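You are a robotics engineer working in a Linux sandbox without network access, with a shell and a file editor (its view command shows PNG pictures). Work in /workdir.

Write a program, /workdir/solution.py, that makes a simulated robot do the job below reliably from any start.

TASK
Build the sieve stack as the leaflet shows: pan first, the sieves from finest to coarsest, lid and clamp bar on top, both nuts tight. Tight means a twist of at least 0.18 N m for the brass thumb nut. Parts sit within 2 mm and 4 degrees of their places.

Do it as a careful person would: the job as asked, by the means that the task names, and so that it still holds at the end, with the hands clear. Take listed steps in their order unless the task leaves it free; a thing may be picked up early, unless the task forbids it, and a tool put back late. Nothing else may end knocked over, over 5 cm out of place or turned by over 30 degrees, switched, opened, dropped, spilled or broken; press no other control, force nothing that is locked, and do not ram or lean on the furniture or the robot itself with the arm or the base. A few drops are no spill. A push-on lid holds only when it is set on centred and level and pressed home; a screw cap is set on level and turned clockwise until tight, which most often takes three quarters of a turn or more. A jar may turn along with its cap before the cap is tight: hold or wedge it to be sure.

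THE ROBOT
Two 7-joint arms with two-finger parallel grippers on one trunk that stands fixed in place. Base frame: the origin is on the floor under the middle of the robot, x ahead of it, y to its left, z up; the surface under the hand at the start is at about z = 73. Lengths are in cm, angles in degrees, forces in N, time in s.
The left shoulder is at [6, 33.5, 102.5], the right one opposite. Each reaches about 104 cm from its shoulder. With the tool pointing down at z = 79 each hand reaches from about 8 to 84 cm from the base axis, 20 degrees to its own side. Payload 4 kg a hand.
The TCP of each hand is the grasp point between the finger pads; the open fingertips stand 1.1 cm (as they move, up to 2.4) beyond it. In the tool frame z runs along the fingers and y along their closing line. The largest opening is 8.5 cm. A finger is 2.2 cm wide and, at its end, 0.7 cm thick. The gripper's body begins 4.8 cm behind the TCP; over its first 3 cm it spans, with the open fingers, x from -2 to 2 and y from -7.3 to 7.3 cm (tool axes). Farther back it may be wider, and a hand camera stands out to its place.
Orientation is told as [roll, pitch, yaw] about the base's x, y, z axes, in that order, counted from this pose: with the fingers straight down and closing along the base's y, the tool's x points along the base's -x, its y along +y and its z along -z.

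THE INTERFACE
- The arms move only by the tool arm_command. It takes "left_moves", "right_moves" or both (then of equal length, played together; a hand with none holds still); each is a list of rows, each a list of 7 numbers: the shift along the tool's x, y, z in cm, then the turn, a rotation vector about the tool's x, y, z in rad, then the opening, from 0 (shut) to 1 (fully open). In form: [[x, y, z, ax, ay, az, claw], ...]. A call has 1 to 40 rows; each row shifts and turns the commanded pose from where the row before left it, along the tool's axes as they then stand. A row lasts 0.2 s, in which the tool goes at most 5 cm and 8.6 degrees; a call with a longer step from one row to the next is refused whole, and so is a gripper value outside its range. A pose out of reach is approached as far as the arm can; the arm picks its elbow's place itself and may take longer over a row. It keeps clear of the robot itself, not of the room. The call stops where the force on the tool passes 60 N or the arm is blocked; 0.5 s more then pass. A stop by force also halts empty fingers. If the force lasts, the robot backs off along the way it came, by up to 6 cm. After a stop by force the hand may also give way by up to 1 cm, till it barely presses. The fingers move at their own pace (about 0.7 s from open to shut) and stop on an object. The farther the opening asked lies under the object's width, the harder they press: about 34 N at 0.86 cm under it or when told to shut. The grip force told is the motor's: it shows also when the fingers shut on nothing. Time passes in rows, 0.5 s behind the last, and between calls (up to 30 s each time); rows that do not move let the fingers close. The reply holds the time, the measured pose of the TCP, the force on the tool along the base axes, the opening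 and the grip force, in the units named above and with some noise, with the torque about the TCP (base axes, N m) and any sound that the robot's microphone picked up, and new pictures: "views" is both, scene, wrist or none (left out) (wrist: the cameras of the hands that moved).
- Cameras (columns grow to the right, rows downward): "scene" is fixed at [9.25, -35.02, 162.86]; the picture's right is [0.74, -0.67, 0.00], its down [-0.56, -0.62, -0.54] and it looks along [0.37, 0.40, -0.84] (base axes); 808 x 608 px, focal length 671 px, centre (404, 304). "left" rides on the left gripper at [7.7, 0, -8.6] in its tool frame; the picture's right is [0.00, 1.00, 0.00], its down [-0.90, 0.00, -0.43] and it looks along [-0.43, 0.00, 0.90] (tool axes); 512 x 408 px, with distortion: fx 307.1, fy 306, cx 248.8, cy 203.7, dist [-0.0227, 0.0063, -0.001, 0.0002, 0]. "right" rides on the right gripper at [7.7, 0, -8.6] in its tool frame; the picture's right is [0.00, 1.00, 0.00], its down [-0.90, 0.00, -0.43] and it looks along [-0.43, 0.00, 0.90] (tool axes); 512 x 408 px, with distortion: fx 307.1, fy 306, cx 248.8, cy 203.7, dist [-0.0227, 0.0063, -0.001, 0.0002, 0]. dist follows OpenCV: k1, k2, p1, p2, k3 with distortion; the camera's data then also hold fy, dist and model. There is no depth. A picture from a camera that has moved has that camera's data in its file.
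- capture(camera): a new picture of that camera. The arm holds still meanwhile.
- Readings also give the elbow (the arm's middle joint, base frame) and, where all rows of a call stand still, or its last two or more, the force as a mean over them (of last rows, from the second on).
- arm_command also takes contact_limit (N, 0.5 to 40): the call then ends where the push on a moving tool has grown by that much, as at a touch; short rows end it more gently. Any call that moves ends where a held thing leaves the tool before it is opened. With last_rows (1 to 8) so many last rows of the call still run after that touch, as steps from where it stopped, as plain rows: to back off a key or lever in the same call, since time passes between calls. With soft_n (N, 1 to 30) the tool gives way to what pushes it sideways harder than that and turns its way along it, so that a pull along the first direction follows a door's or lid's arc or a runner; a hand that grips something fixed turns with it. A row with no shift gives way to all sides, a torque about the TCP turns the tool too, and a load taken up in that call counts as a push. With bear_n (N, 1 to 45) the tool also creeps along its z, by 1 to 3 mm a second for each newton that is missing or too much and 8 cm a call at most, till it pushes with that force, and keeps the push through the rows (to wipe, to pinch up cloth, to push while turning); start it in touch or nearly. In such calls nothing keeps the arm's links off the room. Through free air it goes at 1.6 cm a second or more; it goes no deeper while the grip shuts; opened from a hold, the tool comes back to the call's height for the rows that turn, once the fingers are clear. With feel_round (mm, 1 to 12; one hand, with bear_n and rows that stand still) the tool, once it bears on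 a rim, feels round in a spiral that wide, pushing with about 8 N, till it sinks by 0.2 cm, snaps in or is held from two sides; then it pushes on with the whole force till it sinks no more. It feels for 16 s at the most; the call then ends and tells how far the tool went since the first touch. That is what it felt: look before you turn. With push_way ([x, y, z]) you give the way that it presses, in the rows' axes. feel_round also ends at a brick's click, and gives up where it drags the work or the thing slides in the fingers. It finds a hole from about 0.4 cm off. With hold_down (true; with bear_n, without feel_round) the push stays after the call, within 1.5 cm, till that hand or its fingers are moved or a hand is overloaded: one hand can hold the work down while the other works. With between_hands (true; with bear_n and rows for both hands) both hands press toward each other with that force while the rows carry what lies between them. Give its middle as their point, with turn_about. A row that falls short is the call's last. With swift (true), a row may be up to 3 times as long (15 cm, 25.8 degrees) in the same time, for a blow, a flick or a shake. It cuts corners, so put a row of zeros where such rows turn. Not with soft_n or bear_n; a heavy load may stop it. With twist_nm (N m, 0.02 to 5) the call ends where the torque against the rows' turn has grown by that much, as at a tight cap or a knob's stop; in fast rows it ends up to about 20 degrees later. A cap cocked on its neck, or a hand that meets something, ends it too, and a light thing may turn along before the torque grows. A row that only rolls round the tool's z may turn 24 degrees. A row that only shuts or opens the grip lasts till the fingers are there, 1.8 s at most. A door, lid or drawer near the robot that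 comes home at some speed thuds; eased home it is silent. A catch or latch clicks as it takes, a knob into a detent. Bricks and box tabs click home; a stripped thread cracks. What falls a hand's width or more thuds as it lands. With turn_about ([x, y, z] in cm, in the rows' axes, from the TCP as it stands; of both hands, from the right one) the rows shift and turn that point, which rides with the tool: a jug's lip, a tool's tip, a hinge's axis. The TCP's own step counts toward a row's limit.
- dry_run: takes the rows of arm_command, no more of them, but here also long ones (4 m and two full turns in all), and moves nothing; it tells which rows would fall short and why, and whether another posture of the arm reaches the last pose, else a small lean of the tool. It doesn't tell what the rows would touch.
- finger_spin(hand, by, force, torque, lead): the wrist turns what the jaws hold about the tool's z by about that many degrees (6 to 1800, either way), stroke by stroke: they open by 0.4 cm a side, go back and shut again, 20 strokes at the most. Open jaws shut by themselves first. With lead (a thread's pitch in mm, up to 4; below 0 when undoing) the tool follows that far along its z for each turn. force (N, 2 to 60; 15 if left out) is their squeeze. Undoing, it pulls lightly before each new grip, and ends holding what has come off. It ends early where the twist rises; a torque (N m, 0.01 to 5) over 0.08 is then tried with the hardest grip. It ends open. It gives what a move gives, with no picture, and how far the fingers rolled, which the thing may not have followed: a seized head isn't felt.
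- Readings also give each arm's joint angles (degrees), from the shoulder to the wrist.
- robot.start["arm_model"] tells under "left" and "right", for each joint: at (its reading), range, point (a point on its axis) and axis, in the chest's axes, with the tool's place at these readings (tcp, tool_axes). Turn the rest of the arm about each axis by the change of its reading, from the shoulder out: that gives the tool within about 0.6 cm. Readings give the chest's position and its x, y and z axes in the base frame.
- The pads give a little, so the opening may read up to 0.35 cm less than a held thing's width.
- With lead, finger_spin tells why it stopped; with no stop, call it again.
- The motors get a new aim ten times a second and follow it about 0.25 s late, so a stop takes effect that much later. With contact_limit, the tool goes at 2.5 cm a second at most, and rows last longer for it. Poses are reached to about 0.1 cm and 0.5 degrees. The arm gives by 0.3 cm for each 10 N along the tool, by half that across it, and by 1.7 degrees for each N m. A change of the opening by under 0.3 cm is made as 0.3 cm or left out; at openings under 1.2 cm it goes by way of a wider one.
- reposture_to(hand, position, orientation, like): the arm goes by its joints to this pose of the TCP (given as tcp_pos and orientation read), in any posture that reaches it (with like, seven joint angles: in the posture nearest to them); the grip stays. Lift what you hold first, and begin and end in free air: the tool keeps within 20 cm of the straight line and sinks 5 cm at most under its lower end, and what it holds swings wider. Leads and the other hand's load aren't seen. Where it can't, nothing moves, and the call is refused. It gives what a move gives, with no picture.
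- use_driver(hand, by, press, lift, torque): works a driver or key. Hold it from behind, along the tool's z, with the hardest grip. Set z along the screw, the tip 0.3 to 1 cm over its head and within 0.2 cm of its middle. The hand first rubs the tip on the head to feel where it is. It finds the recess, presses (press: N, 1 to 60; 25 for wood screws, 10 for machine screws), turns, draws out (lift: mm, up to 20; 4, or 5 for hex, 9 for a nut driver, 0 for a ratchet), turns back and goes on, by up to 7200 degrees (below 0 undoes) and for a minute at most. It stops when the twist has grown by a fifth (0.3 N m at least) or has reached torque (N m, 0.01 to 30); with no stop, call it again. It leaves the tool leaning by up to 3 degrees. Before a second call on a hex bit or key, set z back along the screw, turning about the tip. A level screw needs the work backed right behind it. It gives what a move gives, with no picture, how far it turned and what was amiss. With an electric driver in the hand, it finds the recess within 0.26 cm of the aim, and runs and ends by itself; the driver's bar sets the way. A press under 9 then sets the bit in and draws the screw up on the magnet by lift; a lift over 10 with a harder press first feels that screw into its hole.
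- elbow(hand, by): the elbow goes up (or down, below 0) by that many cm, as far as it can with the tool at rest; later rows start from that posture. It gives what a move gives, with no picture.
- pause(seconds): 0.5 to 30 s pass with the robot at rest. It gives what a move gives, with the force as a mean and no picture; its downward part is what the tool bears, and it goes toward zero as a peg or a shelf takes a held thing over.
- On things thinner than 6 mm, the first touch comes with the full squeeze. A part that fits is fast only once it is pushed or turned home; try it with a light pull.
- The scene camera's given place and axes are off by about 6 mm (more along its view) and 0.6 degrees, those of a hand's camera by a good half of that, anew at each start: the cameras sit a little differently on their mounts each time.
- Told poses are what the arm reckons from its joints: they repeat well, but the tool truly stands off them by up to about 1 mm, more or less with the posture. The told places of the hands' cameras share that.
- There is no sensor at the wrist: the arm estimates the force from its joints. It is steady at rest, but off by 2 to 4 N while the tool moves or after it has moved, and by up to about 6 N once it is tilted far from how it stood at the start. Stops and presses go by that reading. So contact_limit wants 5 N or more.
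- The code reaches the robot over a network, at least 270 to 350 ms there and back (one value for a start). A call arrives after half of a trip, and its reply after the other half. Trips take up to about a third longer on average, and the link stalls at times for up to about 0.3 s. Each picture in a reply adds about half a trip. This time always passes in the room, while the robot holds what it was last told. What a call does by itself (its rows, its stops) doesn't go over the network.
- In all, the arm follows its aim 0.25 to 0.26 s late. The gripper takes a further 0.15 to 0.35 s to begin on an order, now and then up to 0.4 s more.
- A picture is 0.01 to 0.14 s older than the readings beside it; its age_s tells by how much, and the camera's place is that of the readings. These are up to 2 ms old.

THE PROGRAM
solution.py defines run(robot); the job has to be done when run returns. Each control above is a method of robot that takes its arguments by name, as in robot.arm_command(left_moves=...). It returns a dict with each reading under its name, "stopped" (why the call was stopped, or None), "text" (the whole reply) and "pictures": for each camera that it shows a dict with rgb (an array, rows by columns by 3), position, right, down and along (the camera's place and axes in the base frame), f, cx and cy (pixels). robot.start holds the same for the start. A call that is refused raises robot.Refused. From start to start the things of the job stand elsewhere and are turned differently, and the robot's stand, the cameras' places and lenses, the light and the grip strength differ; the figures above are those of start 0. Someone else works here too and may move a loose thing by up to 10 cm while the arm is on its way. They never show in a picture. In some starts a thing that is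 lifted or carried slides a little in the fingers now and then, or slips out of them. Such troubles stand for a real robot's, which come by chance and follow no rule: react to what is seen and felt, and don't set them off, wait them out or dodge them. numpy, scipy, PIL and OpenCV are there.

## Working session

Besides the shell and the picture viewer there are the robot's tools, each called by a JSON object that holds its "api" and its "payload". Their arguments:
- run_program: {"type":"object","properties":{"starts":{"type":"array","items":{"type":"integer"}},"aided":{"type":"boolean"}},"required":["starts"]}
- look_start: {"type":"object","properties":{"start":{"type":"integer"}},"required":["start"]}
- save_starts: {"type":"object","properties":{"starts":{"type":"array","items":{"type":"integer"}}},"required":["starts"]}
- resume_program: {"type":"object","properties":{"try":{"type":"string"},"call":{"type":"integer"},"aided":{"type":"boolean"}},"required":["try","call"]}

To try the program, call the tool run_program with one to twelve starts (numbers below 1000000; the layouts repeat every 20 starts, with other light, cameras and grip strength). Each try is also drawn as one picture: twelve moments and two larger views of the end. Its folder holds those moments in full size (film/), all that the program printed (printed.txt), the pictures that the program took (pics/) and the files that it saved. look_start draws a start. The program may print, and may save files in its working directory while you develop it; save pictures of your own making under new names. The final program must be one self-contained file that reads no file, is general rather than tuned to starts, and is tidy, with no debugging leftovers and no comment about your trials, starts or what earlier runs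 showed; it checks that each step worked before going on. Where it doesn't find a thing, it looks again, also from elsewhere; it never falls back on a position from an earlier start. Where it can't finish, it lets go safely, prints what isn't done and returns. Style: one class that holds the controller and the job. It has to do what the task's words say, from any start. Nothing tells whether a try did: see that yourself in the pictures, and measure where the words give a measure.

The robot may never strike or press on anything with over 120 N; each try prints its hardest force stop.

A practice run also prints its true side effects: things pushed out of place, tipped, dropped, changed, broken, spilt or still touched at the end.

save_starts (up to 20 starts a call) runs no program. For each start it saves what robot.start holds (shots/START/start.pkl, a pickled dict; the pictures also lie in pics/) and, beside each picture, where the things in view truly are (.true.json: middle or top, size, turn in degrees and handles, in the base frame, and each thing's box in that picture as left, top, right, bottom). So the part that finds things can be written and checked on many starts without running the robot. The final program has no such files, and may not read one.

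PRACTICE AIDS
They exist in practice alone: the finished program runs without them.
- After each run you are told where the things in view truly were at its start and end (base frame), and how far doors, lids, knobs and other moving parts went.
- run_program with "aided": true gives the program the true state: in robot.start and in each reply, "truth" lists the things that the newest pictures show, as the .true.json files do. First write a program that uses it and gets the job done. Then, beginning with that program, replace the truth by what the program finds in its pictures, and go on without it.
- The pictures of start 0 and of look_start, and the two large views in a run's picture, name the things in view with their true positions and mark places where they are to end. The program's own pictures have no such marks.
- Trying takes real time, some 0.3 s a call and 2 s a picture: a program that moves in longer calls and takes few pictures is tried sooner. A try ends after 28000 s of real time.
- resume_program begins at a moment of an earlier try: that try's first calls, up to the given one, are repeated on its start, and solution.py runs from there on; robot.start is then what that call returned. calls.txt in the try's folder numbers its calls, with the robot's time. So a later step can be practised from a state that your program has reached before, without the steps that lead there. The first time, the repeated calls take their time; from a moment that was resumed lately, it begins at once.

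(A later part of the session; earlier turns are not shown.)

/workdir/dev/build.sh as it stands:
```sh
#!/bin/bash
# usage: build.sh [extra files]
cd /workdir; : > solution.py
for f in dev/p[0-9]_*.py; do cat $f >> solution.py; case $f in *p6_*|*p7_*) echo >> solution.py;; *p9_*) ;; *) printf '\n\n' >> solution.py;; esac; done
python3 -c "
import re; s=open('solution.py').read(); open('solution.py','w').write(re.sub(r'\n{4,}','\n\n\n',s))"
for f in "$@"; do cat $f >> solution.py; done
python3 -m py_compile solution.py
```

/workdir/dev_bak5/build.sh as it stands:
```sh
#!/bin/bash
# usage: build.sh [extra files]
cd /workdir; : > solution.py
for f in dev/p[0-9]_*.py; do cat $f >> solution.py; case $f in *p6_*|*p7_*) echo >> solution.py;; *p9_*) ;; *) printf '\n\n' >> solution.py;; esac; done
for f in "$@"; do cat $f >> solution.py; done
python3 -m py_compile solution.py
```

{"api": "run_program", "payload": {"starts": [500,501,502,503,504,505,506,507,508,509,510,511], "aided": false}}

```text
start 500: the program ran to its end; ended at 879 s after 383 calls; force stops 0; side effects: none; picture: runs/023_start500/film.png
truly, at the start (base frame, cm): bottom pan middle [43.0, -18.4, 75.7], turned 19.0 degrees; finest sieve middle [61.9, 19.2, 75.7], turned 8.0 degrees; fine sieve middle [44.4, -30.5, 75.7], turned 107.0 degrees; medium sieve middle [52.3, 38.3, 75.7], turned -161.0 degrees; coarse sieve middle [45.5, 21.5, 75.7], turned -75.0 degrees; sieve lid middle [56.1, -21.2, 75.2], turned 59.0 degrees; clamp bar middle [61.4, 1.8, 74.6], turned -55.0 degrees; brass thumb nut middle [64.9, 29.9, 74.5], turned 148.0 degrees; brass thumb nut middle [65.6, -31.3, 74.5], turned 82.0 degrees; grader base middle [48.5, 4.0, 83.9], turned -90.0 degrees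; sieves board middle [51.5, 4.0, 73.5], turned -90.0 degrees; sieve stack leaflet middle [84.5, 6.7, 86.3], turned -103.0 degrees
truly, at the end (base frame, cm): bottom pan middle [48.5, 4.1, 77.2], turned 34.0 degrees; finest sieve middle [48.5, 4.0, 79.9], turned -8.0 degrees; fine sieve middle [48.5, 4.0, 82.6], turned 138.0 degrees; medium sieve middle [48.5, 4.0, 85.3], turned 170.0 degrees; coarse sieve middle [48.5, 4.0, 88.0], turned -90.0 degrees; sieve lid middle [48.5, 4.0, 90.2], turned 74.0 degrees; clamp bar middle [48.6, 4.1, 92.1], turned -90.0 degrees; brass thumb nut middle [48.5, 10.4, 93.7], turned 102.0 degrees; brass thumb nut middle [48.5, -2.4, 93.7], turned -137.0 degrees; grader base middle [48.5, 4.0, 83.9], turned -90.0 degrees; sieves board middle [51.5, 4.0, 73.5], turned -90.0 degrees
The lid has slipped from the fingers.
Looking for the lid.
Looking for the left nut.
The left nut bears a twist of 0.38 N m.
Looking for the right nut.
The right nut bears a twist of 0.32 N m.
The stack is built and both nuts are tight.

start 501: the program ran to its end; ended at 750 s after 315 calls; force stops 0; side effects: none; picture: runs/023_start501/film.png
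truly, at the start (base frame, cm): bottom pan middle [52.3, -36.6, 75.7], turned 81.0 degrees; finest sieve middle [51.1, 21.5, 75.7], turned 147.0 degrees; fine sieve middle [36.9, -33.8, 75.7], turned -3.0 degrees; medium sieve middle [36.4, 36.5, 75.4], turned 67.0 degrees; coarse sieve middle [38.5, 14.2, 75.7], turned -98.0 degrees; sieve lid middle [58.1, -20.3, 75.2], turned 92.0 degrees; clamp bar middle [58.3, -3.6, 74.6], turned 96.0 degrees; brass thumb nut middle [38.8, 27.7, 75.0], turned 80.0 degrees; brass thumb nut middle [50.6, -23.0, 75.0], turned 89.0 degrees; grader base middle [43.5, -1.0, 83.9], turned -90.0 degrees; sieves board middle [46.5, -1.0, 73.5], turned -90.0 degrees; sieve stack leaflet middle [76.7, -5.1, 86.3], turned -83.0 degrees
truly, at the end (base frame, cm): bottom pan middle [43.5, -0.9, 77.2], turned 126.0 degrees; finest sieve middle [43.5, -1.0, 79.9], turned 115.0 degrees; fine sieve middle [43.5, -1.0, 82.6], turned 26.0 degrees; medium sieve middle [43.5, -1.1, 85.3], turned -5.0 degrees; coarse sieve middle [43.4, -1.1, 88.0], turned -96.0 degrees; sieve lid middle [43.4, -1.1, 90.2], turned 122.0 degrees; clamp bar middle [43.5, -1.0, 92.1], turned 90.0 degrees; brass thumb nut middle [43.5, 5.4, 93.7], turned 69.0 degrees; brass thumb nut middle [43.5, -7.4, 93.7], turned 85.0 degrees; grader base middle [43.5, -1.0, 83.9], turned -90.0 degrees; sieves board middle [46.5, -1.0, 73.5], turned -90.0 degrees
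The left nut bears a twist of 0.26 N m.
The right nut bears a twist of 0.33 N m.
The stack is built and both nuts are tight.

start 502: the program ran to its end; ended at 786 s after 353 calls; force stops 0; side effects: none; picture: runs/023_start502/film.png
truly, at the start (base frame, cm): bottom pan middle [50.2, -23.1, 75.5], turned -3.0 degrees; finest sieve middle [66.6, 32.3, 75.7], turned 99.0 degrees; fine sieve middle [67.2, -21.5, 75.7], turned 155.0 degrees; medium sieve middle [60.3, 52.1, 75.3], turned -59.0 degrees; coarse sieve middle [50.5, 31.5, 75.7], turned -75.0 degrees; sieve lid middle [67.8, -1.0, 75.2], turned 166.0 degrees; clamp bar middle [65.0, 14.0, 74.6], turned -90.0 degrees; brass thumb nut middle [66.7, 41.3, 75.0], turned -115.0 degrees; brass thumb nut middle [64.8, -12.0, 75.0], turned -155.0 degrees; grader base middle [53.5, 14.0, 83.9], turned -90.0 degrees; sieves board middle [56.5, 14.0, 73.5], turned -90.0 degrees
truly, at the end (base frame, cm): bottom pan middle [53.5, 14.0, 77.2], turned -9.0 degrees; finest sieve middle [53.6, 14.0, 79.9], turned 71.0 degrees; fine sieve middle [53.6, 13.9, 82.6], turned -176.0 degrees; medium sieve middle [53.6, 13.9, 85.3], turned -118.0 degrees; coarse sieve middle [53.6, 14.0, 88.0], turned -90.0 degrees; sieve lid middle [53.6, 14.0, 90.2], turned -177.0 degrees; clamp bar middle [53.6, 13.9, 92.1], turned -90.0 degrees; brass thumb nut middle [53.5, 20.4, 93.7], turned -159.0 degrees; brass thumb nut middle [53.5, 7.6, 93.7], turned -159.0 degrees; grader base middle [53.5, 14.0, 83.9], turned -90.0 degrees
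Looking for the pan.
The left nut bears a twist of 0.43 N m.
The right nut bears a twist of 0.54 N m.
The stack is built and both nuts are tight.

start 503: the program ran to its end; ended at 708 s after 292 calls; force stops 0; side effects: none; picture: runs/023_start503/film.png
truly, at the start (base frame, cm): bottom pan middle [50.5, -20.0, 75.7], turned -87.0 degrees; finest sieve middle [71.1, 19.3, 75.7], turned -76.0 degrees; fine sieve middle [54.5, -34.0, 75.7], turned -26.0 degrees; medium sieve middle [63.3, 37.1, 75.3], turned -19.0 degrees; coarse sieve middle [56.6, 17.6, 75.7], turned 92.0 degrees; sieve lid middle [63.4, -21.1, 75.2], turned -108.0 degrees; clamp bar middle [71.3, -4.6, 74.6], turned -113.0 degrees; brass thumb nut middle [59.9, 25.2, 75.0], turned -169.0 degrees; brass thumb nut middle [72.1, -27.6, 75.0], turned 161.0 degrees; grader base middle [58.5, -1.0, 83.9], turned -90.0 degrees; sieves board middle [61.5, -1.0, 73.5], turned -90.0 degrees
truly, at the end (base frame, cm): bottom pan middle [58.5, -1.0, 77.2], turned -87.0 degrees; finest sieve middle [58.5, -1.0, 79.9], turned -91.0 degrees; fine sieve middle [58.5, -1.0, 82.6], turned 2.0 degrees; medium sieve middle [58.5, -0.9, 85.3], turned -64.0 degrees; coarse sieve middle [58.5, -0.9, 88.0], turned 108.0 degrees; sieve lid middle [58.5, -0.9, 90.2], turned -93.0 degrees; clamp bar middle [58.5, -1.0, 92.1], turned -90.0 degrees; brass thumb nut middle [58.5, 5.4, 93.7], turned 160.0 degrees; brass thumb nut middle [58.5, -7.4, 93.7], turned 155.0 degrees; grader base middle [58.5, -1.0, 83.9], turned -90.0 degrees
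The left nut bears a twist of 0.36 N m.
The right nut bears a twist of 0.46 N m.
The stack is built and both nuts are tight.

start 504: the program ran to its end; ended at 834 s after 356 calls; force stops 0; side effects: none; picture: runs/023_start504/film.png
truly, at the start (base frame, cm): bottom pan middle [47.7, -12.6, 75.7], turned 47.0 degrees; finest sieve middle [68.3, 23.3, 75.7], turned -113.0 degrees; fine sieve middle [43.4, -31.1, 75.5], turned -41.0 degrees; medium sieve middle [50.8, 38.0, 75.7], turned 119.0 degrees; coarse sieve middle [44.9, 25.5, 75.7], turned 150.0 degrees; sieve lid middle [68.2, -16.6, 75.2], turned 5.0 degrees; clamp bar middle [68.9, 1.7, 74.5], turned 105.0 degrees; brass thumb nut middle [59.8, 39.5, 75.0], turned -74.0 degrees; brass thumb nut middle [57.7, -34.1, 74.5], turned 12.0 degrees; grader base middle [53.5, 4.0, 83.9], turned -90.0 degrees; sieves board middle [56.5, 4.0, 73.5], turned -90.0 degrees; sieve stack leaflet middle [91.4, 5.3, 86.3], turned -80.0 degrees
truly, at the end (base frame, cm): bottom pan middle [53.6, 4.1, 77.2], turned 63.0 degrees; finest sieve middle [53.6, 4.0, 79.9], turned -144.0 degrees; fine sieve middle [53.5, 4.0, 82.6], turned -23.0 degrees; medium sieve middle [53.6, 4.0, 85.3], turned 90.0 degrees; coarse sieve middle [53.6, 4.0, 88.0], turned 135.0 degrees; sieve lid middle [53.7, 4.0, 90.2], turned 19.0 degrees; clamp bar middle [53.6, 4.0, 92.1], turned 90.0 degrees; brass thumb nut middle [53.6, 10.4, 93.7], turned -120.0 degrees; brass thumb nut middle [53.5, -2.4, 93.7], turned 127.0 degrees; grader base middle [53.6, 4.0, 83.9], turned -90.0 degrees
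The left nut bears a twist of 0.33 N m.
Looking for the right nut.
The right nut bears a twist of 0.47 N m.
The stack is built and both nuts are tight.

start 505: the program ran to its end; ended at 833 s after 355 calls; force stops 0; side effects: none; picture: runs/023_start505/film.png
truly, at the start (base frame, cm): bottom pan middle [52.1, -25.2, 75.7], turned 172.0 degrees; finest sieve middle [51.6, 22.8, 75.7], turned -148.0 degrees; fine sieve middle [33.4, -23.0, 75.7], turned 58.0 degrees; medium sieve middle [46.5, 41.8, 75.4], turned 177.0 degrees; coarse sieve middle [33.5, 25.3, 75.7], turned 0.0 degrees; sieve lid middle [39.6, -10.7, 75.2], turned 95.0 degrees; clamp bar middle [50.9, -0.2, 74.6], turned 85.0 degrees; brass thumb nut middle [37.7, 34.8, 75.0], turned -137.0 degrees; brass thumb nut middle [31.0, -33.3, 74.5], turned 67.0 degrees; sieve stack leaflet middle [71.0, 2.6, 86.3], turned -89.0 degrees; grader base middle [38.5, 4.0, 83.9], turned -90.0 degrees; sieves board middle [41.5, 4.0, 73.5], turned -90.0 degrees
truly, at the end (base frame, cm): bottom pan middle [38.5, 4.0, 77.2], turned -160.0 degrees; finest sieve middle [38.5, 4.0, 79.9], turned -177.0 degrees; fine sieve middle [38.6, 4.0, 82.6], turned 75.0 degrees; medium sieve middle [38.6, 4.0, 85.3], turned 107.0 degrees; coarse sieve middle [38.6, 3.9, 88.0], turned -16.0 degrees; sieve lid middle [38.6, 4.0, 90.2], turned 95.0 degrees; clamp bar middle [38.6, 4.0, 92.1], turned 90.0 degrees; brass thumb nut middle [38.5, 10.4, 93.7], turned -166.0 degrees; brass thumb nut middle [38.5, -2.4, 93.7], turned -178.0 degrees; grader base middle [38.5, 4.0, 83.9], turned -90.0 degrees; sieves board middle [41.5, 4.0, 73.5], turned -90.0 degrees
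The left nut bears a twist of 0.41 N m.
The right nut has slipped from the fingers.
Looking for the right nut.
The right nut bears a twist of 0.40 N m.
The stack is built and both nuts are tight.

start 506: the program ran to its end; ended at 765 s after 321 calls; force stops 0; side effects: none; picture: runs/023_start506/film.png
truly, at the start (base frame, cm): bottom pan middle [38.6, -7.3, 75.5], turned 140.0 degrees; finest sieve middle [61.2, 24.2, 75.7], turned 175.0 degrees; fine sieve middle [38.6, -20.2, 75.5], turned 56.0 degrees; medium sieve middle [41.2, 43.7, 75.7], turned 56.0 degrees; coarse sieve middle [45.1, 29.8, 75.7], turned 27.0 degrees; sieve lid middle [52.6, -9.3, 75.2], turned -15.0 degrees; clamp bar middle [60.0, 9.0, 74.6], turned -90.0 degrees; brass thumb nut middle [53.4, 40.7, 75.0], turned -124.0 degrees; brass thumb nut middle [61.0, -23.7, 75.0], turned -19.0 degrees; grader base middle [48.5, 9.0, 83.9], turned -90.0 degrees; sieves board middle [51.5, 9.0, 73.5], turned -90.0 degrees
truly, at the end (base frame, cm): bottom pan middle [48.5, 9.0, 77.2], turned 112.0 degrees; finest sieve middle [48.5, 9.0, 79.9], turned 159.0 degrees; fine sieve middle [48.4, 8.9, 82.6], turned 58.0 degrees; medium sieve middle [48.4, 8.9, 85.3], turned 25.0 degrees; coarse sieve middle [48.4, 9.0, 88.0], turned 12.0 degrees; sieve lid middle [48.4, 9.0, 90.2], turned 1.0 degrees; clamp bar middle [48.5, 8.9, 92.1], turned -90.0 degrees; brass thumb nut middle [48.5, 15.4, 93.7], turned -171.0 degrees; brass thumb nut middle [48.5, 2.6, 93.7], turned -6.0 degrees; grader base middle [48.5, 9.0, 83.9], turned -90.0 degrees; sieves board middle [51.5, 9.0, 73.5], turned -90.0 degrees
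The fine sieve has slipped from the fingers.
Looking for the fine sieve.
The left nut bears a twist of 0.36 N m.
The right nut bears a twist of 0.36 N m.
The stack is built and both nuts are tight.

start 507: the program ran to its end; ended at 915 s after 409 calls; force stops 0; side effects: none; picture: runs/023_start507/film.png
truly, at the start (base frame, cm): bottom pan middle [57.0, -25.6, 75.7], turned 124.0 degrees; finest sieve middle [57.6, 29.2, 75.7], turned -177.0 degrees; fine sieve middle [39.0, -11.4, 75.6], turned 84.0 degrees; medium sieve middle [47.0, 46.4, 75.4], turned 124.0 degrees; coarse sieve middle [38.2, 32.4, 75.4], turned 149.0 degrees; sieve lid middle [53.0, -7.2, 75.2], turned -7.0 degrees; clamp bar middle [60.0, 9.0, 74.6], turned -90.0 degrees; brass thumb nut middle [57.8, 40.3, 75.0], turned -73.0 degrees; brass thumb nut middle [41.5, -27.9, 74.6], turned 72.0 degrees; grader base middle [48.5, 9.0, 83.9], turned -90.0 degrees; sieves board middle [51.5, 9.0, 73.5], turned -90.0 degrees
truly, at the end (base frame, cm): bottom pan middle [48.6, 9.1, 77.2], turned 153.0 degrees; finest sieve middle [48.6, 9.0, 79.9], turned -177.0 degrees; fine sieve middle [48.6, 9.0, 82.6], turned 28.0 degrees; medium sieve middle [48.6, 9.0, 85.3], turned 68.0 degrees; coarse sieve middle [48.6, 9.0, 88.0], turned 168.0 degrees; sieve lid middle [48.6, 9.0, 90.2], turned 8.0 degrees; clamp bar middle [48.6, 9.0, 92.1], turned -90.0 degrees; brass thumb nut middle [48.6, 15.4, 93.7], turned -119.0 degrees; brass thumb nut middle [48.5, 2.6, 93.7], turned 162.0 degrees; grader base middle [48.5, 9.0, 83.9], turned -90.0 degrees; sieves board middle [51.5, 9.0, 73.5], turned -90.0 degrees
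Looking for the finest sieve.
The left nut bears a twist of 0.39 N m.
Looking for the right nut.
The right nut bears a twist of 0.28 N m.
The stack is built and both nuts are tight.

start 508: the program ran to its end; ended at 727 s after 308 calls; force stops 0; side effects: none; picture: runs/023_start508/film.png
truly, at the start (base frame, cm): bottom pan middle [46.6, -11.7, 75.7], turned 63.0 degrees; finest sieve middle [62.0, 25.0, 75.7], turned -86.0 degrees; fine sieve middle [50.6, -31.8, 75.7], turned 22.0 degrees; medium sieve middle [47.6, 37.5, 75.7], turned -58.0 degrees; coarse sieve middle [45.3, 20.6, 75.7], turned 4.0 degrees; sieve lid middle [61.9, -16.8, 75.2], turned -73.0 degrees; clamp bar middle [68.1, 5.9, 74.6], turned -70.0 degrees; brass thumb nut middle [66.8, 37.9, 75.0], turned -31.0 degrees; brass thumb nut middle [63.3, -31.6, 75.0], turned 90.0 degrees; grader base middle [53.5, 4.0, 83.9], turned -90.0 degrees; sieves board middle [56.5, 4.0, 73.5], turned -90.0 degrees
truly, at the end (base frame, cm): bottom pan middle [53.5, 4.1, 77.2], turned 77.0 degrees; finest sieve middle [53.5, 4.1, 79.9], turned -115.0 degrees; fine sieve middle [53.5, 4.0, 82.6], turned 51.0 degrees; medium sieve middle [53.5, 4.1, 85.3], turned -87.0 degrees; coarse sieve middle [53.5, 4.1, 88.0], turned 3.0 degrees; sieve lid middle [53.5, 4.1, 90.2], turned -57.0 degrees; clamp bar middle [53.5, 4.1, 92.1], turned -90.0 degrees; brass thumb nut middle [53.5, 10.4, 93.7], turned -75.0 degrees; brass thumb nut middle [53.5, -2.4, 93.7], turned 105.0 degrees; grader base middle [53.5, 4.0, 83.9], turned -90.0 degrees
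The left nut bears a twist of 0.46 N m.
The right nut bears a twist of 0.33 N m.
The stack is built and both nuts are tight.

start 509: the program ran to its end; ended at 750 s after 314 calls; force stops 0; side effects: none; picture: runs/023_start509/film.png
truly, at the start (base frame, cm): bottom pan middle [57.3, -6.1, 75.7], turned -76.0 degrees; finest sieve middle [48.6, 24.7, 75.5], turned 105.0 degrees; fine sieve middle [50.9, -19.3, 75.7], turned -60.0 degrees; medium sieve middle [66.8, 46.6, 75.4], turned 86.0 degrees; coarse sieve middle [50.7, 38.3, 75.7], turned 106.0 degrees; sieve lid middle [70.0, -8.0, 75.2], turned -18.0 degrees; clamp bar middle [70.0, 9.0, 74.6], turned -90.0 degrees; brass thumb nut middle [75.6, 35.5, 74.5], turned 85.0 degrees; brass thumb nut middle [60.5, -18.0, 75.0], turned 164.0 degrees; grader base middle [58.5, 9.0, 83.9], turned -90.0 degrees; sieves board middle [61.5, 9.0, 73.5], turned -90.0 degrees
truly, at the end (base frame, cm): bottom pan middle [58.5, 9.0, 77.2], turned -74.0 degrees; finest sieve middle [58.5, 9.0, 79.9], turned 133.0 degrees; fine sieve middle [58.5, 9.0, 82.6], turned -45.0 degrees; medium sieve middle [58.4, 9.0, 85.3], turned 43.0 degrees; coarse sieve middle [58.5, 9.0, 88.0], turned 77.0 degrees; sieve lid middle [58.5, 9.0, 90.2], turned -3.0 degrees; clamp bar middle [58.5, 8.9, 92.1], turned -90.0 degrees; brass thumb nut middle [58.5, 15.4, 93.7], turned -125.0 degrees; brass thumb nut middle [58.5, 2.6, 93.7], turned 163.0 degrees; grader base middle [58.5, 9.0, 83.9], turned -90.0 degrees
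Looking for the left nut.
The left nut bears a twist of 0.48 N m.
The right nut bears a twist of 0.32 N m.
The stack is built and both nuts are tight.

start 510: the program ran to its end; ended at 864 s after 355 calls; force stops 0; side effects: none; picture: runs/023_start510/film.png
truly, at the start (base frame, cm): bottom pan middle [44.5, -20.4, 75.7], turned 17.0 degrees; finest sieve middle [49.0, 18.4, 75.7], turned -102.0 degrees; fine sieve middle [38.6, -32.8, 75.7], turned -139.0 degrees; medium sieve middle [37.8, 37.5, 75.3], turned -145.0 degrees; coarse sieve middle [35.5, 14.9, 75.7], turned 177.0 degrees; sieve lid middle [57.3, -20.9, 75.2], turned -95.0 degrees; clamp bar middle [58.8, 3.1, 74.6], turned 123.0 degrees; brass thumb nut middle [51.0, 36.9, 74.0], turned 112.0 degrees; brass thumb nut middle [53.8, -32.9, 75.0], turned -140.0 degrees; grader base middle [43.5, -1.0, 83.9], turned -90.0 degrees; sieves board middle [46.5, -1.0, 73.5], turned -90.0 degrees; sieve stack leaflet middle [78.3, 0.2, 86.3], turned -96.0 degrees
truly, at the end (base frame, cm): bottom pan middle [43.4, -1.0, 77.2], turned 49.0 degrees; finest sieve middle [43.5, -1.0, 79.9], turned -150.0 degrees; fine sieve middle [43.5, -1.0, 82.6], turned -107.0 degrees; medium sieve middle [43.4, -1.0, 85.3], turned 157.0 degrees; coarse sieve middle [43.4, -1.0, 88.0], turned 178.0 degrees; sieve lid middle [43.4, -1.0, 90.2], turned -65.0 degrees; clamp bar middle [43.5, -1.0, 92.1], turned 90.0 degrees; brass thumb nut middle [43.5, 5.4, 93.7], turned 49.0 degrees; brass thumb nut middle [43.5, -7.4, 93.7], turned -135.0 degrees; grader base middle [43.5, -1.0, 83.9], turned -90.0 degrees; sieves board middle [46.5, -1.0, 73.5], turned -90.0 degrees
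Looking for the finest sieve.
The medium sieve has slipped from the fingers.
Looking for the medium sieve.
The left nut bears a twist of 0.49 N m.
The right nut bears a twist of 0.45 N m.
The stack is built and both nuts are tight.

start 511: the program ran to its end; ended at 735 s after 303 calls; force stops 0; side effects: none; picture: runs/023_start511/film.png
truly, at the start (base frame, cm): bottom pan middle [52.4, -25.4, 75.7], turned -88.0 degrees; finest sieve middle [64.5, 11.7, 75.7], turned 24.0 degrees; fine sieve middle [53.2, -37.8, 75.7], turned -166.0 degrees; medium sieve middle [70.6, 26.2, 75.7], turned 128.0 degrees; coarse sieve middle [50.6, 11.1, 75.7], turned 80.0 degrees; sieve lid middle [66.3, -28.5, 75.2], turned -166.0 degrees; clamp bar middle [73.3, -10.0, 74.6], turned -118.0 degrees; brass thumb nut middle [54.8, 32.3, 74.0], turned -155.0 degrees; brass thumb nut middle [69.7, -36.8, 75.0], turned -73.0 degrees; grader base middle [58.5, -6.0, 83.9], turned -90.0 degrees; sieves board middle [61.5, -6.0, 73.5], turned -90.0 degrees
truly, at the end (base frame, cm): bottom pan middle [58.5, -5.9, 77.2], turned -73.0 degrees; finest sieve middle [58.5, -6.0, 79.9], turned 9.0 degrees; fine sieve middle [58.4, -6.0, 82.6], turned -169.0 degrees; medium sieve middle [58.4, -6.0, 85.3], turned 96.0 degrees; coarse sieve middle [58.5, -6.0, 88.0], turned 80.0 degrees; sieve lid middle [58.4, -6.0, 90.2], turned -151.0 degrees; clamp bar middle [58.5, -6.0, 92.1], turned -90.0 degrees; brass thumb nut middle [58.5, 0.4, 93.7], turned 156.0 degrees; brass thumb nut middle [58.5, -12.4, 93.7], turned -62.0 degrees; grader base middle [58.5, -6.0, 83.9], turned -90.0 degrees
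Looking for the fine sieve.
The left nut bears a twist of 0.59 N m.
The right nut bears a twist of 0.44 N m.
The stack is built and both nuts are tight.
```

```bash
cd /workdir && sed -i '1i\\' dev/p9_run.py && dev/build.sh && diff final_v3.py solution.py; cp solution.py final_v4.py; tail -6 solution.py
```

```text
1860a1861
> 
                    self.set_aside(hand)
                self.park(hand)


def run(robot):
    SieveStacker(robot).build()
```

{"api": "run_program", "payload": {"starts": [512,513,514,515,516,517,518,519,522,523,531,545], "aided": false}}

```text
start 512: the program ran to its end; ended at 704 s after 293 calls; force stops 0; side effects: none; picture: runs/024_start512/film.png
truly, at the start (base frame, cm): bottom pan middle [54.8, -11.7, 75.7], turned -108.0 degrees; finest sieve middle [66.9, 27.4, 75.7], turned 176.0 degrees; fine sieve middle [62.5, -28.6, 75.7], turned 174.0 degrees; medium sieve middle [52.5, 41.3, 75.4], turned -27.0 degrees; coarse sieve middle [49.7, 19.5, 75.7], turned 70.0 degrees; sieve lid middle [72.9, -12.0, 75.2], turned -59.0 degrees; clamp bar middle [70.0, 4.0, 74.6], turned -90.0 degrees; brass thumb nut middle [66.4, 40.9, 74.6], turned 115.0 degrees; brass thumb nut middle [70.7, -24.0, 75.0], turned 134.0 degrees; grader base middle [58.5, 4.0, 83.9], turned -90.0 degrees; sieves board middle [61.5, 4.0, 73.5], turned -90.0 degrees
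truly, at the end (base frame, cm): bottom pan middle [58.5, 4.0, 77.2], turned -109.0 degrees; finest sieve middle [58.6, 4.0, 79.9], turned 145.0 degrees; fine sieve middle [58.6, 4.0, 82.6], turned -158.0 degrees; medium sieve middle [58.5, 4.0, 85.3], turned -89.0 degrees; coarse sieve middle [58.5, 4.1, 88.0], turned 55.0 degrees; sieve lid middle [58.6, 4.0, 90.2], turned -44.0 degrees; clamp bar middle [58.6, 4.0, 92.1], turned -90.0 degrees; brass thumb nut middle [58.5, 10.4, 93.7], turned 82.0 degrees; brass thumb nut middle [58.5, -2.4, 93.7], turned 131.0 degrees; grader base middle [58.5, 4.0, 83.9], turned -90.0 degrees
The left nut bears a twist of 0.39 N m.
The right nut bears a twist of 0.43 N m.
The stack is built and both nuts are tight.

start 513: the program ran to its end; ended at 815 s after 355 calls; force stops 0; side effects: none; picture: runs/024_start513/film.png
truly, at the start (base frame, cm): bottom pan middle [33.9, -12.6, 75.6], turned -156.0 degrees; finest sieve middle [58.3, 18.9, 75.7], turned 5.0 degrees; fine sieve middle [59.4, -28.3, 75.5], turned -32.0 degrees; medium sieve middle [36.2, 32.9, 75.7], turned 24.0 degrees; coarse sieve middle [40.5, 21.5, 75.7], turned -75.0 degrees; sieve lid middle [56.7, -16.4, 75.2], turned 79.0 degrees; clamp bar middle [58.4, 0.6, 74.6], turned 137.0 degrees; brass thumb nut middle [53.5, 36.7, 75.0], turned -23.0 degrees; brass thumb nut middle [50.2, -30.6, 75.0], turned -75.0 degrees; grader base middle [43.5, 4.0, 83.9], turned -90.0 degrees; sieves board middle [46.5, 4.0, 73.5], turned -90.0 degrees; sieve stack leaflet middle [78.8, -1.0, 86.3], turned -86.0 degrees
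truly, at the end (base frame, cm): bottom pan middle [43.6, 4.0, 77.2], turned 113.0 degrees; finest sieve middle [43.6, 4.1, 79.9], turned -25.0 degrees; fine sieve middle [43.5, 4.0, 82.6], turned 12.0 degrees; medium sieve middle [43.5, 4.0, 85.3], turned 11.0 degrees; coarse sieve middle [43.5, 4.0, 88.0], turned -89.0 degrees; sieve lid middle [43.5, 4.1, 90.2], turned 94.0 degrees; clamp bar middle [43.5, 4.1, 92.1], turned 90.0 degrees; brass thumb nut middle [43.5, 10.4, 93.7], turned -71.0 degrees; brass thumb nut middle [43.5, -2.4, 93.7], turned -35.0 degrees; grader base middle [43.5, 4.0, 83.9], turned -90.0 degrees; sieves board middle [46.5, 4.0, 73.5], turned -90.0 degrees
The left nut bears a twist of 0.45 N m.
The right nut has slipped from the fingers.
Looking for the right nut.
The right nut bears a twist of 0.43 N m.
The stack is built and both nuts are tight.

start 514: the program ran to its end; ended at 817 s after 339 calls; force stops 0; side effects: none; picture: runs/024_start514/film.png
truly, at the start (base frame, cm): bottom pan middle [53.4, -1.0, 75.7], turned 5.0 degrees; finest sieve middle [74.2, 31.4, 75.6], turned 175.0 degrees; fine sieve middle [66.9, -5.7, 75.7], turned 158.0 degrees; medium sieve middle [56.3, 45.2, 75.7], turned -111.0 degrees; coarse sieve middle [48.3, 31.3, 75.5], turned -93.0 degrees; sieve lid middle [68.2, -22.7, 75.1], turned -15.0 degrees; clamp bar middle [72.7, 14.0, 74.6], turned 145.0 degrees; brass thumb nut middle [74.7, 43.0, 74.5], turned 107.0 degrees; brass thumb nut middle [54.3, -13.6, 75.0], turned -16.0 degrees; grader base middle [58.5, 14.0, 83.9], turned -90.0 degrees; sieves board middle [61.5, 14.0, 73.5], turned -90.0 degrees
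truly, at the end (base frame, cm): bottom pan middle [58.6, 14.0, 77.2], turned 6.0 degrees; finest sieve middle [58.6, 14.0, 79.9], turned 143.0 degrees; fine sieve middle [58.6, 14.0, 82.6], turned 143.0 degrees; medium sieve middle [58.5, 14.0, 85.3], turned -139.0 degrees; coarse sieve middle [58.6, 14.0, 88.0], turned -78.0 degrees; sieve lid middle [58.6, 14.0, 90.2], turned 14.0 degrees; clamp bar middle [58.6, 14.1, 92.1], turned 90.0 degrees; brass thumb nut middle [58.5, 20.4, 93.7], turned 59.0 degrees; brass thumb nut middle [58.5, 7.6, 93.7], turned -21.0 degrees; grader base middle [58.5, 14.0, 83.9], turned -90.0 degrees
Looking for the fine sieve.
Looking for the left nut.
The left nut bears a twist of 0.38 N m.
The right nut bears a twist of 0.34 N m.
The stack is built and both nuts are tight.

start 515: the program ran to its end; ended at 819 s after 347 calls; force stops 0; side effects: none; picture: runs/024_start515/film.png
truly, at the start (base frame, cm): bottom pan middle [60.9, -6.8, 75.7], turned 25.0 degrees; finest sieve middle [62.4, 32.7, 75.7], turned -132.0 degrees; fine sieve middle [58.9, -22.6, 75.7], turned 13.0 degrees; medium sieve middle [64.5, 46.2, 75.5], turned -113.0 degrees; coarse sieve middle [50.3, 27.1, 75.7], turned 13.0 degrees; sieve lid middle [74.7, -6.7, 75.0], turned -150.0 degrees; clamp bar middle [73.6, 13.4, 74.6], turned -56.0 degrees; brass thumb nut middle [74.7, 37.1, 74.5], turned -27.0 degrees; brass thumb nut middle [72.3, -17.6, 75.0], turned 30.0 degrees; grader base middle [58.5, 9.0, 83.9], turned -90.0 degrees; sieves board middle [61.5, 9.0, 73.5], turned -90.0 degrees
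truly, at the end (base frame, cm): bottom pan middle [58.5, 9.1, 77.2], turned 10.0 degrees; finest sieve middle [58.5, 9.1, 79.9], turned -162.0 degrees; medium sieve middle [58.6, 9.1, 85.3], turned -157.0 degrees; coarse sieve middle [58.5, 9.2, 88.0], turned -1.0 degrees; sieve lid middle [58.5, 9.1, 90.2], turned -165.0 degrees; clamp bar middle [58.6, 9.0, 92.1], turned -90.0 degrees; brass thumb nut middle [58.5, 15.5, 93.7], turned -104.0 degrees; brass thumb nut middle [58.5, 2.7, 93.7], turned 29.0 degrees; grader base middle [58.5, 9.1, 83.9], turned -90.0 degrees
Looking for the left nut.
The left nut bears a twist of 0.23 N m.
The right nut bears a twist of 0.31 N m.
The stack is built and both nuts are tight.

start 516: the program ran to its end; ended at 706 s after 302 calls; force stops 0; side effects: none; picture: runs/024_start516/film.png
truly, at the start (base frame, cm): bottom pan middle [34.5, -6.5, 75.7], turned -4.0 degrees; finest sieve middle [51.1, 30.0, 75.7], turned 139.0 degrees; fine sieve middle [35.0, -19.1, 75.7], turned 122.0 degrees; medium sieve middle [35.2, 45.8, 75.7], turned 176.0 degrees; coarse sieve middle [33.9, 30.3, 75.7], turned -108.0 degrees; sieve lid middle [54.5, -5.8, 75.0], turned 115.0 degrees; clamp bar middle [51.4, 12.6, 74.6], turned 77.0 degrees; brass thumb nut middle [54.5, 41.0, 74.6], turned -58.0 degrees; brass thumb nut middle [29.9, 2.1, 75.0], turned -37.0 degrees; grader base middle [38.5, 14.0, 83.9], turned -90.0 degrees; sieves board middle [41.5, 14.0, 73.5], turned -90.0 degrees; sieve stack leaflet middle [76.1, 9.1, 86.3], turned -79.0 degrees
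truly, at the end (base frame, cm): bottom pan middle [38.5, 14.1, 77.2], turned -5.0 degrees; finest sieve middle [38.5, 14.0, 79.9], turned 107.0 degrees; fine sieve middle [38.5, 14.0, 82.6], turned 136.0 degrees; medium sieve middle [38.5, 14.1, 85.3], turned 130.0 degrees; coarse sieve middle [38.5, 14.1, 88.0], turned -122.0 degrees; sieve lid middle [38.4, 14.1, 90.2], turned 147.0 degrees; clamp bar middle [38.5, 14.0, 92.1], turned 90.0 degrees; brass thumb nut middle [38.5, 20.4, 93.7], turned -29.0 degrees; brass thumb nut middle [38.5, 7.6, 93.7], turned -73.0 degrees; grader base middle [38.5, 14.0, 83.9], turned -90.0 degrees; sieves board middle [41.5, 14.0, 73.5], turned -90.0 degrees
The left nut bears a twist of 0.46 N m.
The right nut bears a twist of 0.45 N m.
The stack is built and both nuts are tight.

start 517: the program ran to its end; ended at 752 s after 312 calls; force stops 0; side effects: none; picture: runs/024_start517/film.png
truly, at the start (base frame, cm): bottom pan middle [40.5, -13.5, 75.7], turned -90.0 degrees; finest sieve middle [54.6, 20.6, 75.7], turned -57.0 degrees; fine sieve middle [35.0, -24.4, 75.7], turned 23.0 degrees; medium sieve middle [44.9, 42.9, 75.2], turned 14.0 degrees; coarse sieve middle [36.4, 21.9, 75.7], turned -85.0 degrees; sieve lid middle [54.6, -29.6, 75.2], turned -27.0 degrees; clamp bar middle [55.0, 4.0, 74.6], turned -90.0 degrees; brass thumb nut middle [56.6, 38.5, 75.0], turned 9.0 degrees; brass thumb nut middle [44.8, -24.1, 75.0], turned 101.0 degrees; grader base middle [43.5, 4.0, 83.9], turned -90.0 degrees; sieves board middle [46.5, 4.0, 73.5], turned -90.0 degrees; sieve stack leaflet middle [78.1, 2.9, 86.3], turned -104.0 degrees
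truly, at the end (base frame, cm): bottom pan middle [43.5, 4.0, 77.2], turned -90.0 degrees; finest sieve middle [43.5, 4.0, 79.9], turned -87.0 degrees; fine sieve middle [43.4, 3.9, 82.6], turned 39.0 degrees; medium sieve middle [43.5, 4.0, 85.3], turned -46.0 degrees; coarse sieve middle [43.5, 4.0, 88.0], turned -83.0 degrees; sieve lid middle [43.5, 4.0, 90.2], turned 3.0 degrees; clamp bar middle [43.4, 3.9, 92.1], turned -90.0 degrees; brass thumb nut middle [43.5, 10.4, 93.7], turned -35.0 degrees; brass thumb nut middle [43.5, -2.4, 93.7], turned 103.0 degrees; grader base middle [43.5, 4.0, 83.9], turned -90.0 degrees; sieves board middle [46.5, 4.0, 73.5], turned -90.0 degrees
The left nut bears a twist of 0.30 N m.
The right nut bears a twist of 0.24 N m.
The stack is built and both nuts are tight.

start 518: the program ran to its end; ended at 822 s after 340 calls; force stops 0; side effects: none; picture: runs/024_start518/film.png
truly, at the start (base frame, cm): bottom pan middle [50.5, -23.5, 75.7], turned -90.0 degrees; finest sieve middle [45.8, 30.6, 75.6], turned -176.0 degrees; fine sieve middle [46.7, -35.2, 75.7], turned 85.0 degrees; medium sieve middle [60.3, 31.1, 75.5], turned -75.0 degrees; coarse sieve middle [47.6, 12.2, 75.7], turned 4.0 degrees; sieve lid middle [59.2, -41.4, 75.2], turned 124.0 degrees; clamp bar middle [67.5, -3.8, 74.6], turned -117.0 degrees; brass thumb nut middle [59.8, 19.6, 75.0], turned 79.0 degrees; brass thumb nut middle [69.8, -22.7, 74.5], turned 154.0 degrees; grader base middle [53.5, -6.0, 83.9], turned -90.0 degrees; sieves board middle [56.5, -6.0, 73.5], turned -90.0 degrees
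truly, at the end (base frame, cm): bottom pan middle [53.6, -5.9, 77.2], turned -74.0 degrees; finest sieve middle [53.6, -6.0, 79.9], turned 124.0 degrees; fine sieve middle [53.6, -6.0, 82.6], turned 117.0 degrees; medium sieve middle [53.5, -5.9, 85.3], turned -137.0 degrees; coarse sieve middle [53.5, -6.0, 88.0], turned 3.0 degrees; sieve lid middle [53.5, -5.9, 90.2], turned 154.0 degrees; clamp bar middle [53.6, -5.9, 92.1], turned -90.0 degrees; brass thumb nut middle [53.5, 0.4, 93.7], turned 46.0 degrees; brass thumb nut middle [53.6, -12.4, 93.7], turned 165.0 degrees; grader base middle [53.6, -6.0, 83.9], turned -90.0 degrees
The left nut bears a twist of 0.42 N m.
The right nut has slipped from the fingers.
Looking for the right nut.
Looking for the right nut.
The right nut bears a twist of 0.51 N m.
The stack is built and both nuts are tight.

start 519: the program ran to its end; ended at 821 s after 351 calls; force stops 0; side effects: none; picture: runs/024_start519/film.png
truly, at the start (base frame, cm): bottom pan middle [33.6, -24.9, 75.5], turned -5.0 degrees; finest sieve middle [56.8, 11.1, 75.7], turned 105.0 degrees; fine sieve middle [38.3, -41.6, 75.7], turned -28.0 degrees; medium sieve middle [38.6, 31.1, 75.5], turned -157.0 degrees; coarse sieve middle [43.5, 8.6, 75.7], turned 104.0 degrees; sieve lid middle [46.1, -21.9, 75.2], turned -173.0 degrees; clamp bar middle [55.0, -6.0, 74.6], turned -90.0 degrees; brass thumb nut middle [50.5, 28.7, 75.0], turned -150.0 degrees; brass thumb nut middle [41.3, -32.9, 75.0], turned -119.0 degrees; grader base middle [43.5, -6.0, 83.9], turned -90.0 degrees; sieves board middle [46.5, -6.0, 73.5], turned -90.0 degrees
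truly, at the end (base frame, cm): bottom pan middle [43.5, -6.0, 77.2], turned -48.0 degrees; finest sieve middle [43.6, -6.0, 79.9], turned 93.0 degrees; fine sieve middle [43.6, -6.1, 82.6], turned 20.0 degrees; medium sieve middle [43.6, -6.0, 85.3], turned 135.0 degrees; coarse sieve middle [43.6, -6.1, 88.0], turned 91.0 degrees; sieve lid middle [43.6, -6.0, 90.2], turned -157.0 degrees; clamp bar middle [43.6, -6.0, 92.1], turned -90.0 degrees; brass thumb nut middle [43.5, 0.4, 93.7], turned 161.0 degrees; brass thumb nut middle [43.5, -12.4, 93.7], turned -123.0 degrees; grader base middle [43.5, -6.0, 83.9], turned -90.0 degrees; sieves board middle [46.5, -6.0, 73.5], turned -90.0 degrees
The left nut bears a twist of 0.45 N m.
The right nut bears a twist of 0.60 N m.
The stack is built and both nuts are tight.

start 522: the program ran to its end; ended at 949 s after 397 calls; force stops 0; side effects: none; picture: runs/024_start522/film.png
truly, at the start (base frame, cm): bottom pan middle [50.2, -23.1, 75.5], turned -3.0 degrees; finest sieve middle [66.6, 32.3, 75.7], turned 99.0 degrees; fine sieve middle [67.2, -21.5, 75.7], turned 155.0 degrees; medium sieve middle [60.3, 52.1, 75.3], turned -59.0 degrees; coarse sieve middle [50.5, 31.5, 75.7], turned -75.0 degrees; sieve lid middle [67.8, -1.0, 75.2], turned 166.0 degrees; clamp bar middle [65.0, 14.0, 74.6], turned -90.0 degrees; brass thumb nut middle [66.7, 41.3, 75.0], turned -115.0 degrees; brass thumb nut middle [64.8, -12.0, 75.0], turned -155.0 degrees; grader base middle [53.5, 14.0, 83.9], turned -90.0 degrees; sieves board middle [56.5, 14.0, 73.5], turned -90.0 degrees
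truly, at the end (base frame, cm): bottom pan middle [53.5, 14.0, 77.2], turned 45.0 degrees; finest sieve middle [53.5, 14.0, 79.9], turned 101.0 degrees; fine sieve middle [53.6, 13.9, 82.6], turned -174.0 degrees; medium sieve middle [53.6, 14.0, 85.3], turned -121.0 degrees; coarse sieve middle [53.6, 14.0, 88.0], turned -91.0 degrees; sieve lid middle [53.6, 13.9, 90.2], turned -180.0 degrees; clamp bar middle [53.6, 14.0, 92.1], turned -90.0 degrees; brass thumb nut middle [53.5, 20.4, 93.7], turned -135.0 degrees; brass thumb nut middle [53.5, 7.6, 93.7], turned -156.0 degrees; grader base middle [53.5, 14.0, 83.9], turned -90.0 degrees
The finest sieve has slipped from the fingers.
Looking for the finest sieve.
The coarse sieve has slipped from the fingers.
Looking for the coarse sieve.
The left nut has slipped from the fingers.
Looking for the left nut.
The left nut bears a twist of 0.44 N m.
The right nut bears a twist of 0.28 N m.
The stack is built and both nuts are tight.

start 523: the program ran to its end; ended at 739 s after 288 calls; force stops 0; side effects: none; picture: runs/024_start523/film.png
truly, at the start (base frame, cm): bottom pan middle [50.5, -20.0, 75.7], turned -87.0 degrees; finest sieve middle [71.1, 19.3, 75.7], turned -76.0 degrees; fine sieve middle [54.5, -34.0, 75.7], turned -26.0 degrees; medium sieve middle [63.3, 37.1, 75.3], turned -19.0 degrees; coarse sieve middle [56.6, 17.6, 75.7], turned 92.0 degrees; sieve lid middle [63.4, -21.1, 75.2], turned -108.0 degrees; clamp bar middle [71.3, -4.6, 74.6], turned -113.0 degrees; brass thumb nut middle [59.9, 25.2, 75.0], turned -169.0 degrees; brass thumb nut middle [72.1, -27.6, 75.0], turned 161.0 degrees; grader base middle [58.5, -1.0, 83.9], turned -90.0 degrees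; sieves board middle [61.5, -1.0, 73.5], turned -90.0 degrees
truly, at the end (base frame, cm): sieve lid middle [58.6, -0.9, 90.2], turned -92.0 degrees; clamp bar middle [58.6, -0.9, 92.1], turned -90.0 degrees; brass thumb nut middle [58.5, 5.4, 93.7], turned 164.0 degrees; brass thumb nut middle [58.5, -7.4, 93.7], turned 172.0 degrees; grader base middle [58.5, -1.0, 83.9], turned -90.0 degrees
The left nut bears a twist of 0.33 N m.
The right nut bears a twist of 0.31 N m.
The stack is built and both nuts are tight.

start 531: the program ran to its end; ended at 764 s after 310 calls; force stops 0; side effects: none; picture: runs/024_start531/film.png
truly, at the start (base frame, cm): bottom pan middle [52.4, -25.4, 75.7], turned -88.0 degrees; finest sieve middle [64.5, 11.7, 75.7], turned 24.0 degrees; fine sieve middle [53.2, -37.8, 75.7], turned -166.0 degrees; medium sieve middle [70.6, 26.2, 75.7], turned 128.0 degrees; coarse sieve middle [50.6, 11.1, 75.7], turned 80.0 degrees; sieve lid middle [66.3, -28.5, 75.2], turned -166.0 degrees; clamp bar middle [73.3, -10.0, 74.6], turned -118.0 degrees; brass thumb nut middle [54.8, 32.3, 74.0], turned -155.0 degrees; brass thumb nut middle [69.7, -36.8, 75.0], turned -73.0 degrees; grader base middle [58.5, -6.0, 83.9], turned -90.0 degrees; sieves board middle [61.5, -6.0, 73.5], turned -90.0 degrees
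truly, at the end (base frame, cm): bottom pan middle [58.5, -5.9, 77.2], turned -73.0 degrees; finest sieve middle [58.5, -5.9, 79.9], turned 9.0 degrees; fine sieve middle [58.5, -5.9, 82.6], turned -137.0 degrees; medium sieve middle [58.5, -5.9, 85.3], turned 98.0 degrees; coarse sieve middle [58.5, -5.9, 88.0], turned 81.0 degrees; sieve lid middle [58.5, -5.9, 90.2], turned -151.0 degrees; clamp bar middle [58.5, -5.9, 92.1], turned -90.0 degrees; brass thumb nut middle [58.5, 0.5, 93.7], turned 176.0 degrees; brass thumb nut middle [58.5, -12.3, 93.7], turned -63.0 degrees; grader base middle [58.5, -5.9, 83.9], turned -90.0 degrees
The left nut bears a twist of 0.40 N m.
The right nut bears a twist of 0.50 N m.
The stack is built and both nuts are tight.

start 545: the program ran to its end; ended at 790 s after 356 calls; force stops 0; side effects: none; picture: runs/024_start545/film.png
truly, at the start (base frame, cm): bottom pan middle [52.1, -25.2, 75.7], turned 172.0 degrees; finest sieve middle [51.6, 22.8, 75.7], turned -148.0 degrees; fine sieve middle [33.4, -23.0, 75.7], turned 58.0 degrees; medium sieve middle [46.5, 41.8, 75.4], turned 177.0 degrees; coarse sieve middle [33.5, 25.3, 75.7], turned 0.0 degrees; sieve lid middle [39.6, -10.7, 75.2], turned 95.0 degrees; clamp bar middle [50.9, -0.2, 74.6], turned 85.0 degrees; brass thumb nut middle [37.7, 34.8, 75.0], turned -137.0 degrees; brass thumb nut middle [31.0, -33.2, 74.5], turned 67.0 degrees; sieve stack leaflet middle [71.0, 2.6, 86.3], turned -89.0 degrees; grader base middle [38.5, 4.0, 83.9], turned -90.0 degrees; sieves board middle [41.5, 4.0, 73.5], turned -90.0 degrees
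truly, at the end (base frame, cm): bottom pan middle [38.5, 4.1, 77.2], turned -159.0 degrees; finest sieve middle [38.4, 4.0, 79.9], turned -179.0 degrees; fine sieve middle [38.5, 4.0, 82.6], turned 74.0 degrees; medium sieve middle [38.5, 3.9, 85.3], turned 107.0 degrees; coarse sieve middle [38.5, 4.0, 88.0], turned -14.0 degrees; sieve lid middle [38.5, 4.0, 90.2], turned 96.0 degrees; clamp bar middle [38.6, 4.0, 92.1], turned 90.0 degrees; brass thumb nut middle [38.5, 10.4, 93.7], turned -168.0 degrees; brass thumb nut middle [38.5, -2.4, 93.7], turned -161.0 degrees; grader base middle [38.5, 4.0, 83.9], turned -90.0 degrees; sieves board middle [41.5, 4.0, 73.5], turned -90.0 degrees
The left nut bears a twist of 0.34 N m.
Looking for the right nut.
The right nut bears a twist of 0.40 N m.
The stack is built and both nuts are tight.
```

```bash
cd /workdir && cmp solution.py final_v4.py && python3 -c "
import cv2,glob,numpy as np
rows=[]
for s in (523,515):
    d=f'runs/024_start{s}'
    fs=sorted(glob.glob(d+'/film/*.png'))
    ps=sorted(glob.glob(d+'/pics/*t.png'))
    pick=[fs[7],fs[9],ps[-2],ps[-1]]
    rows.append(np.hstack([cv2.putText(cv2.resize(cv2.imread(f),(400,290),interpolation=cv2.INTER_AREA),f'{s} '+f.split('/')[-1],(5,18),0,.55,(0,0,255),2) for f in pick]))
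cv2.imwrite('dev/view/end.png',np.vstack(rows))"
```

```text
(no output)
```

View /workdir/dev/view/end.png

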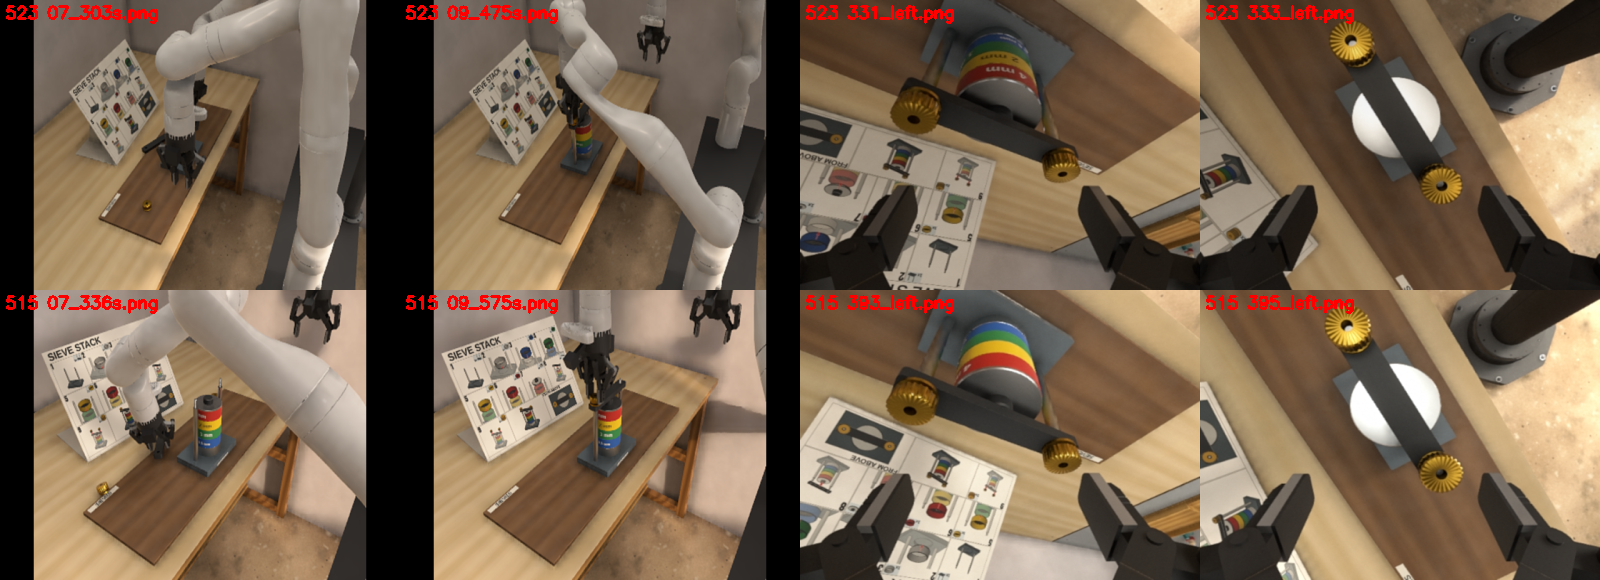

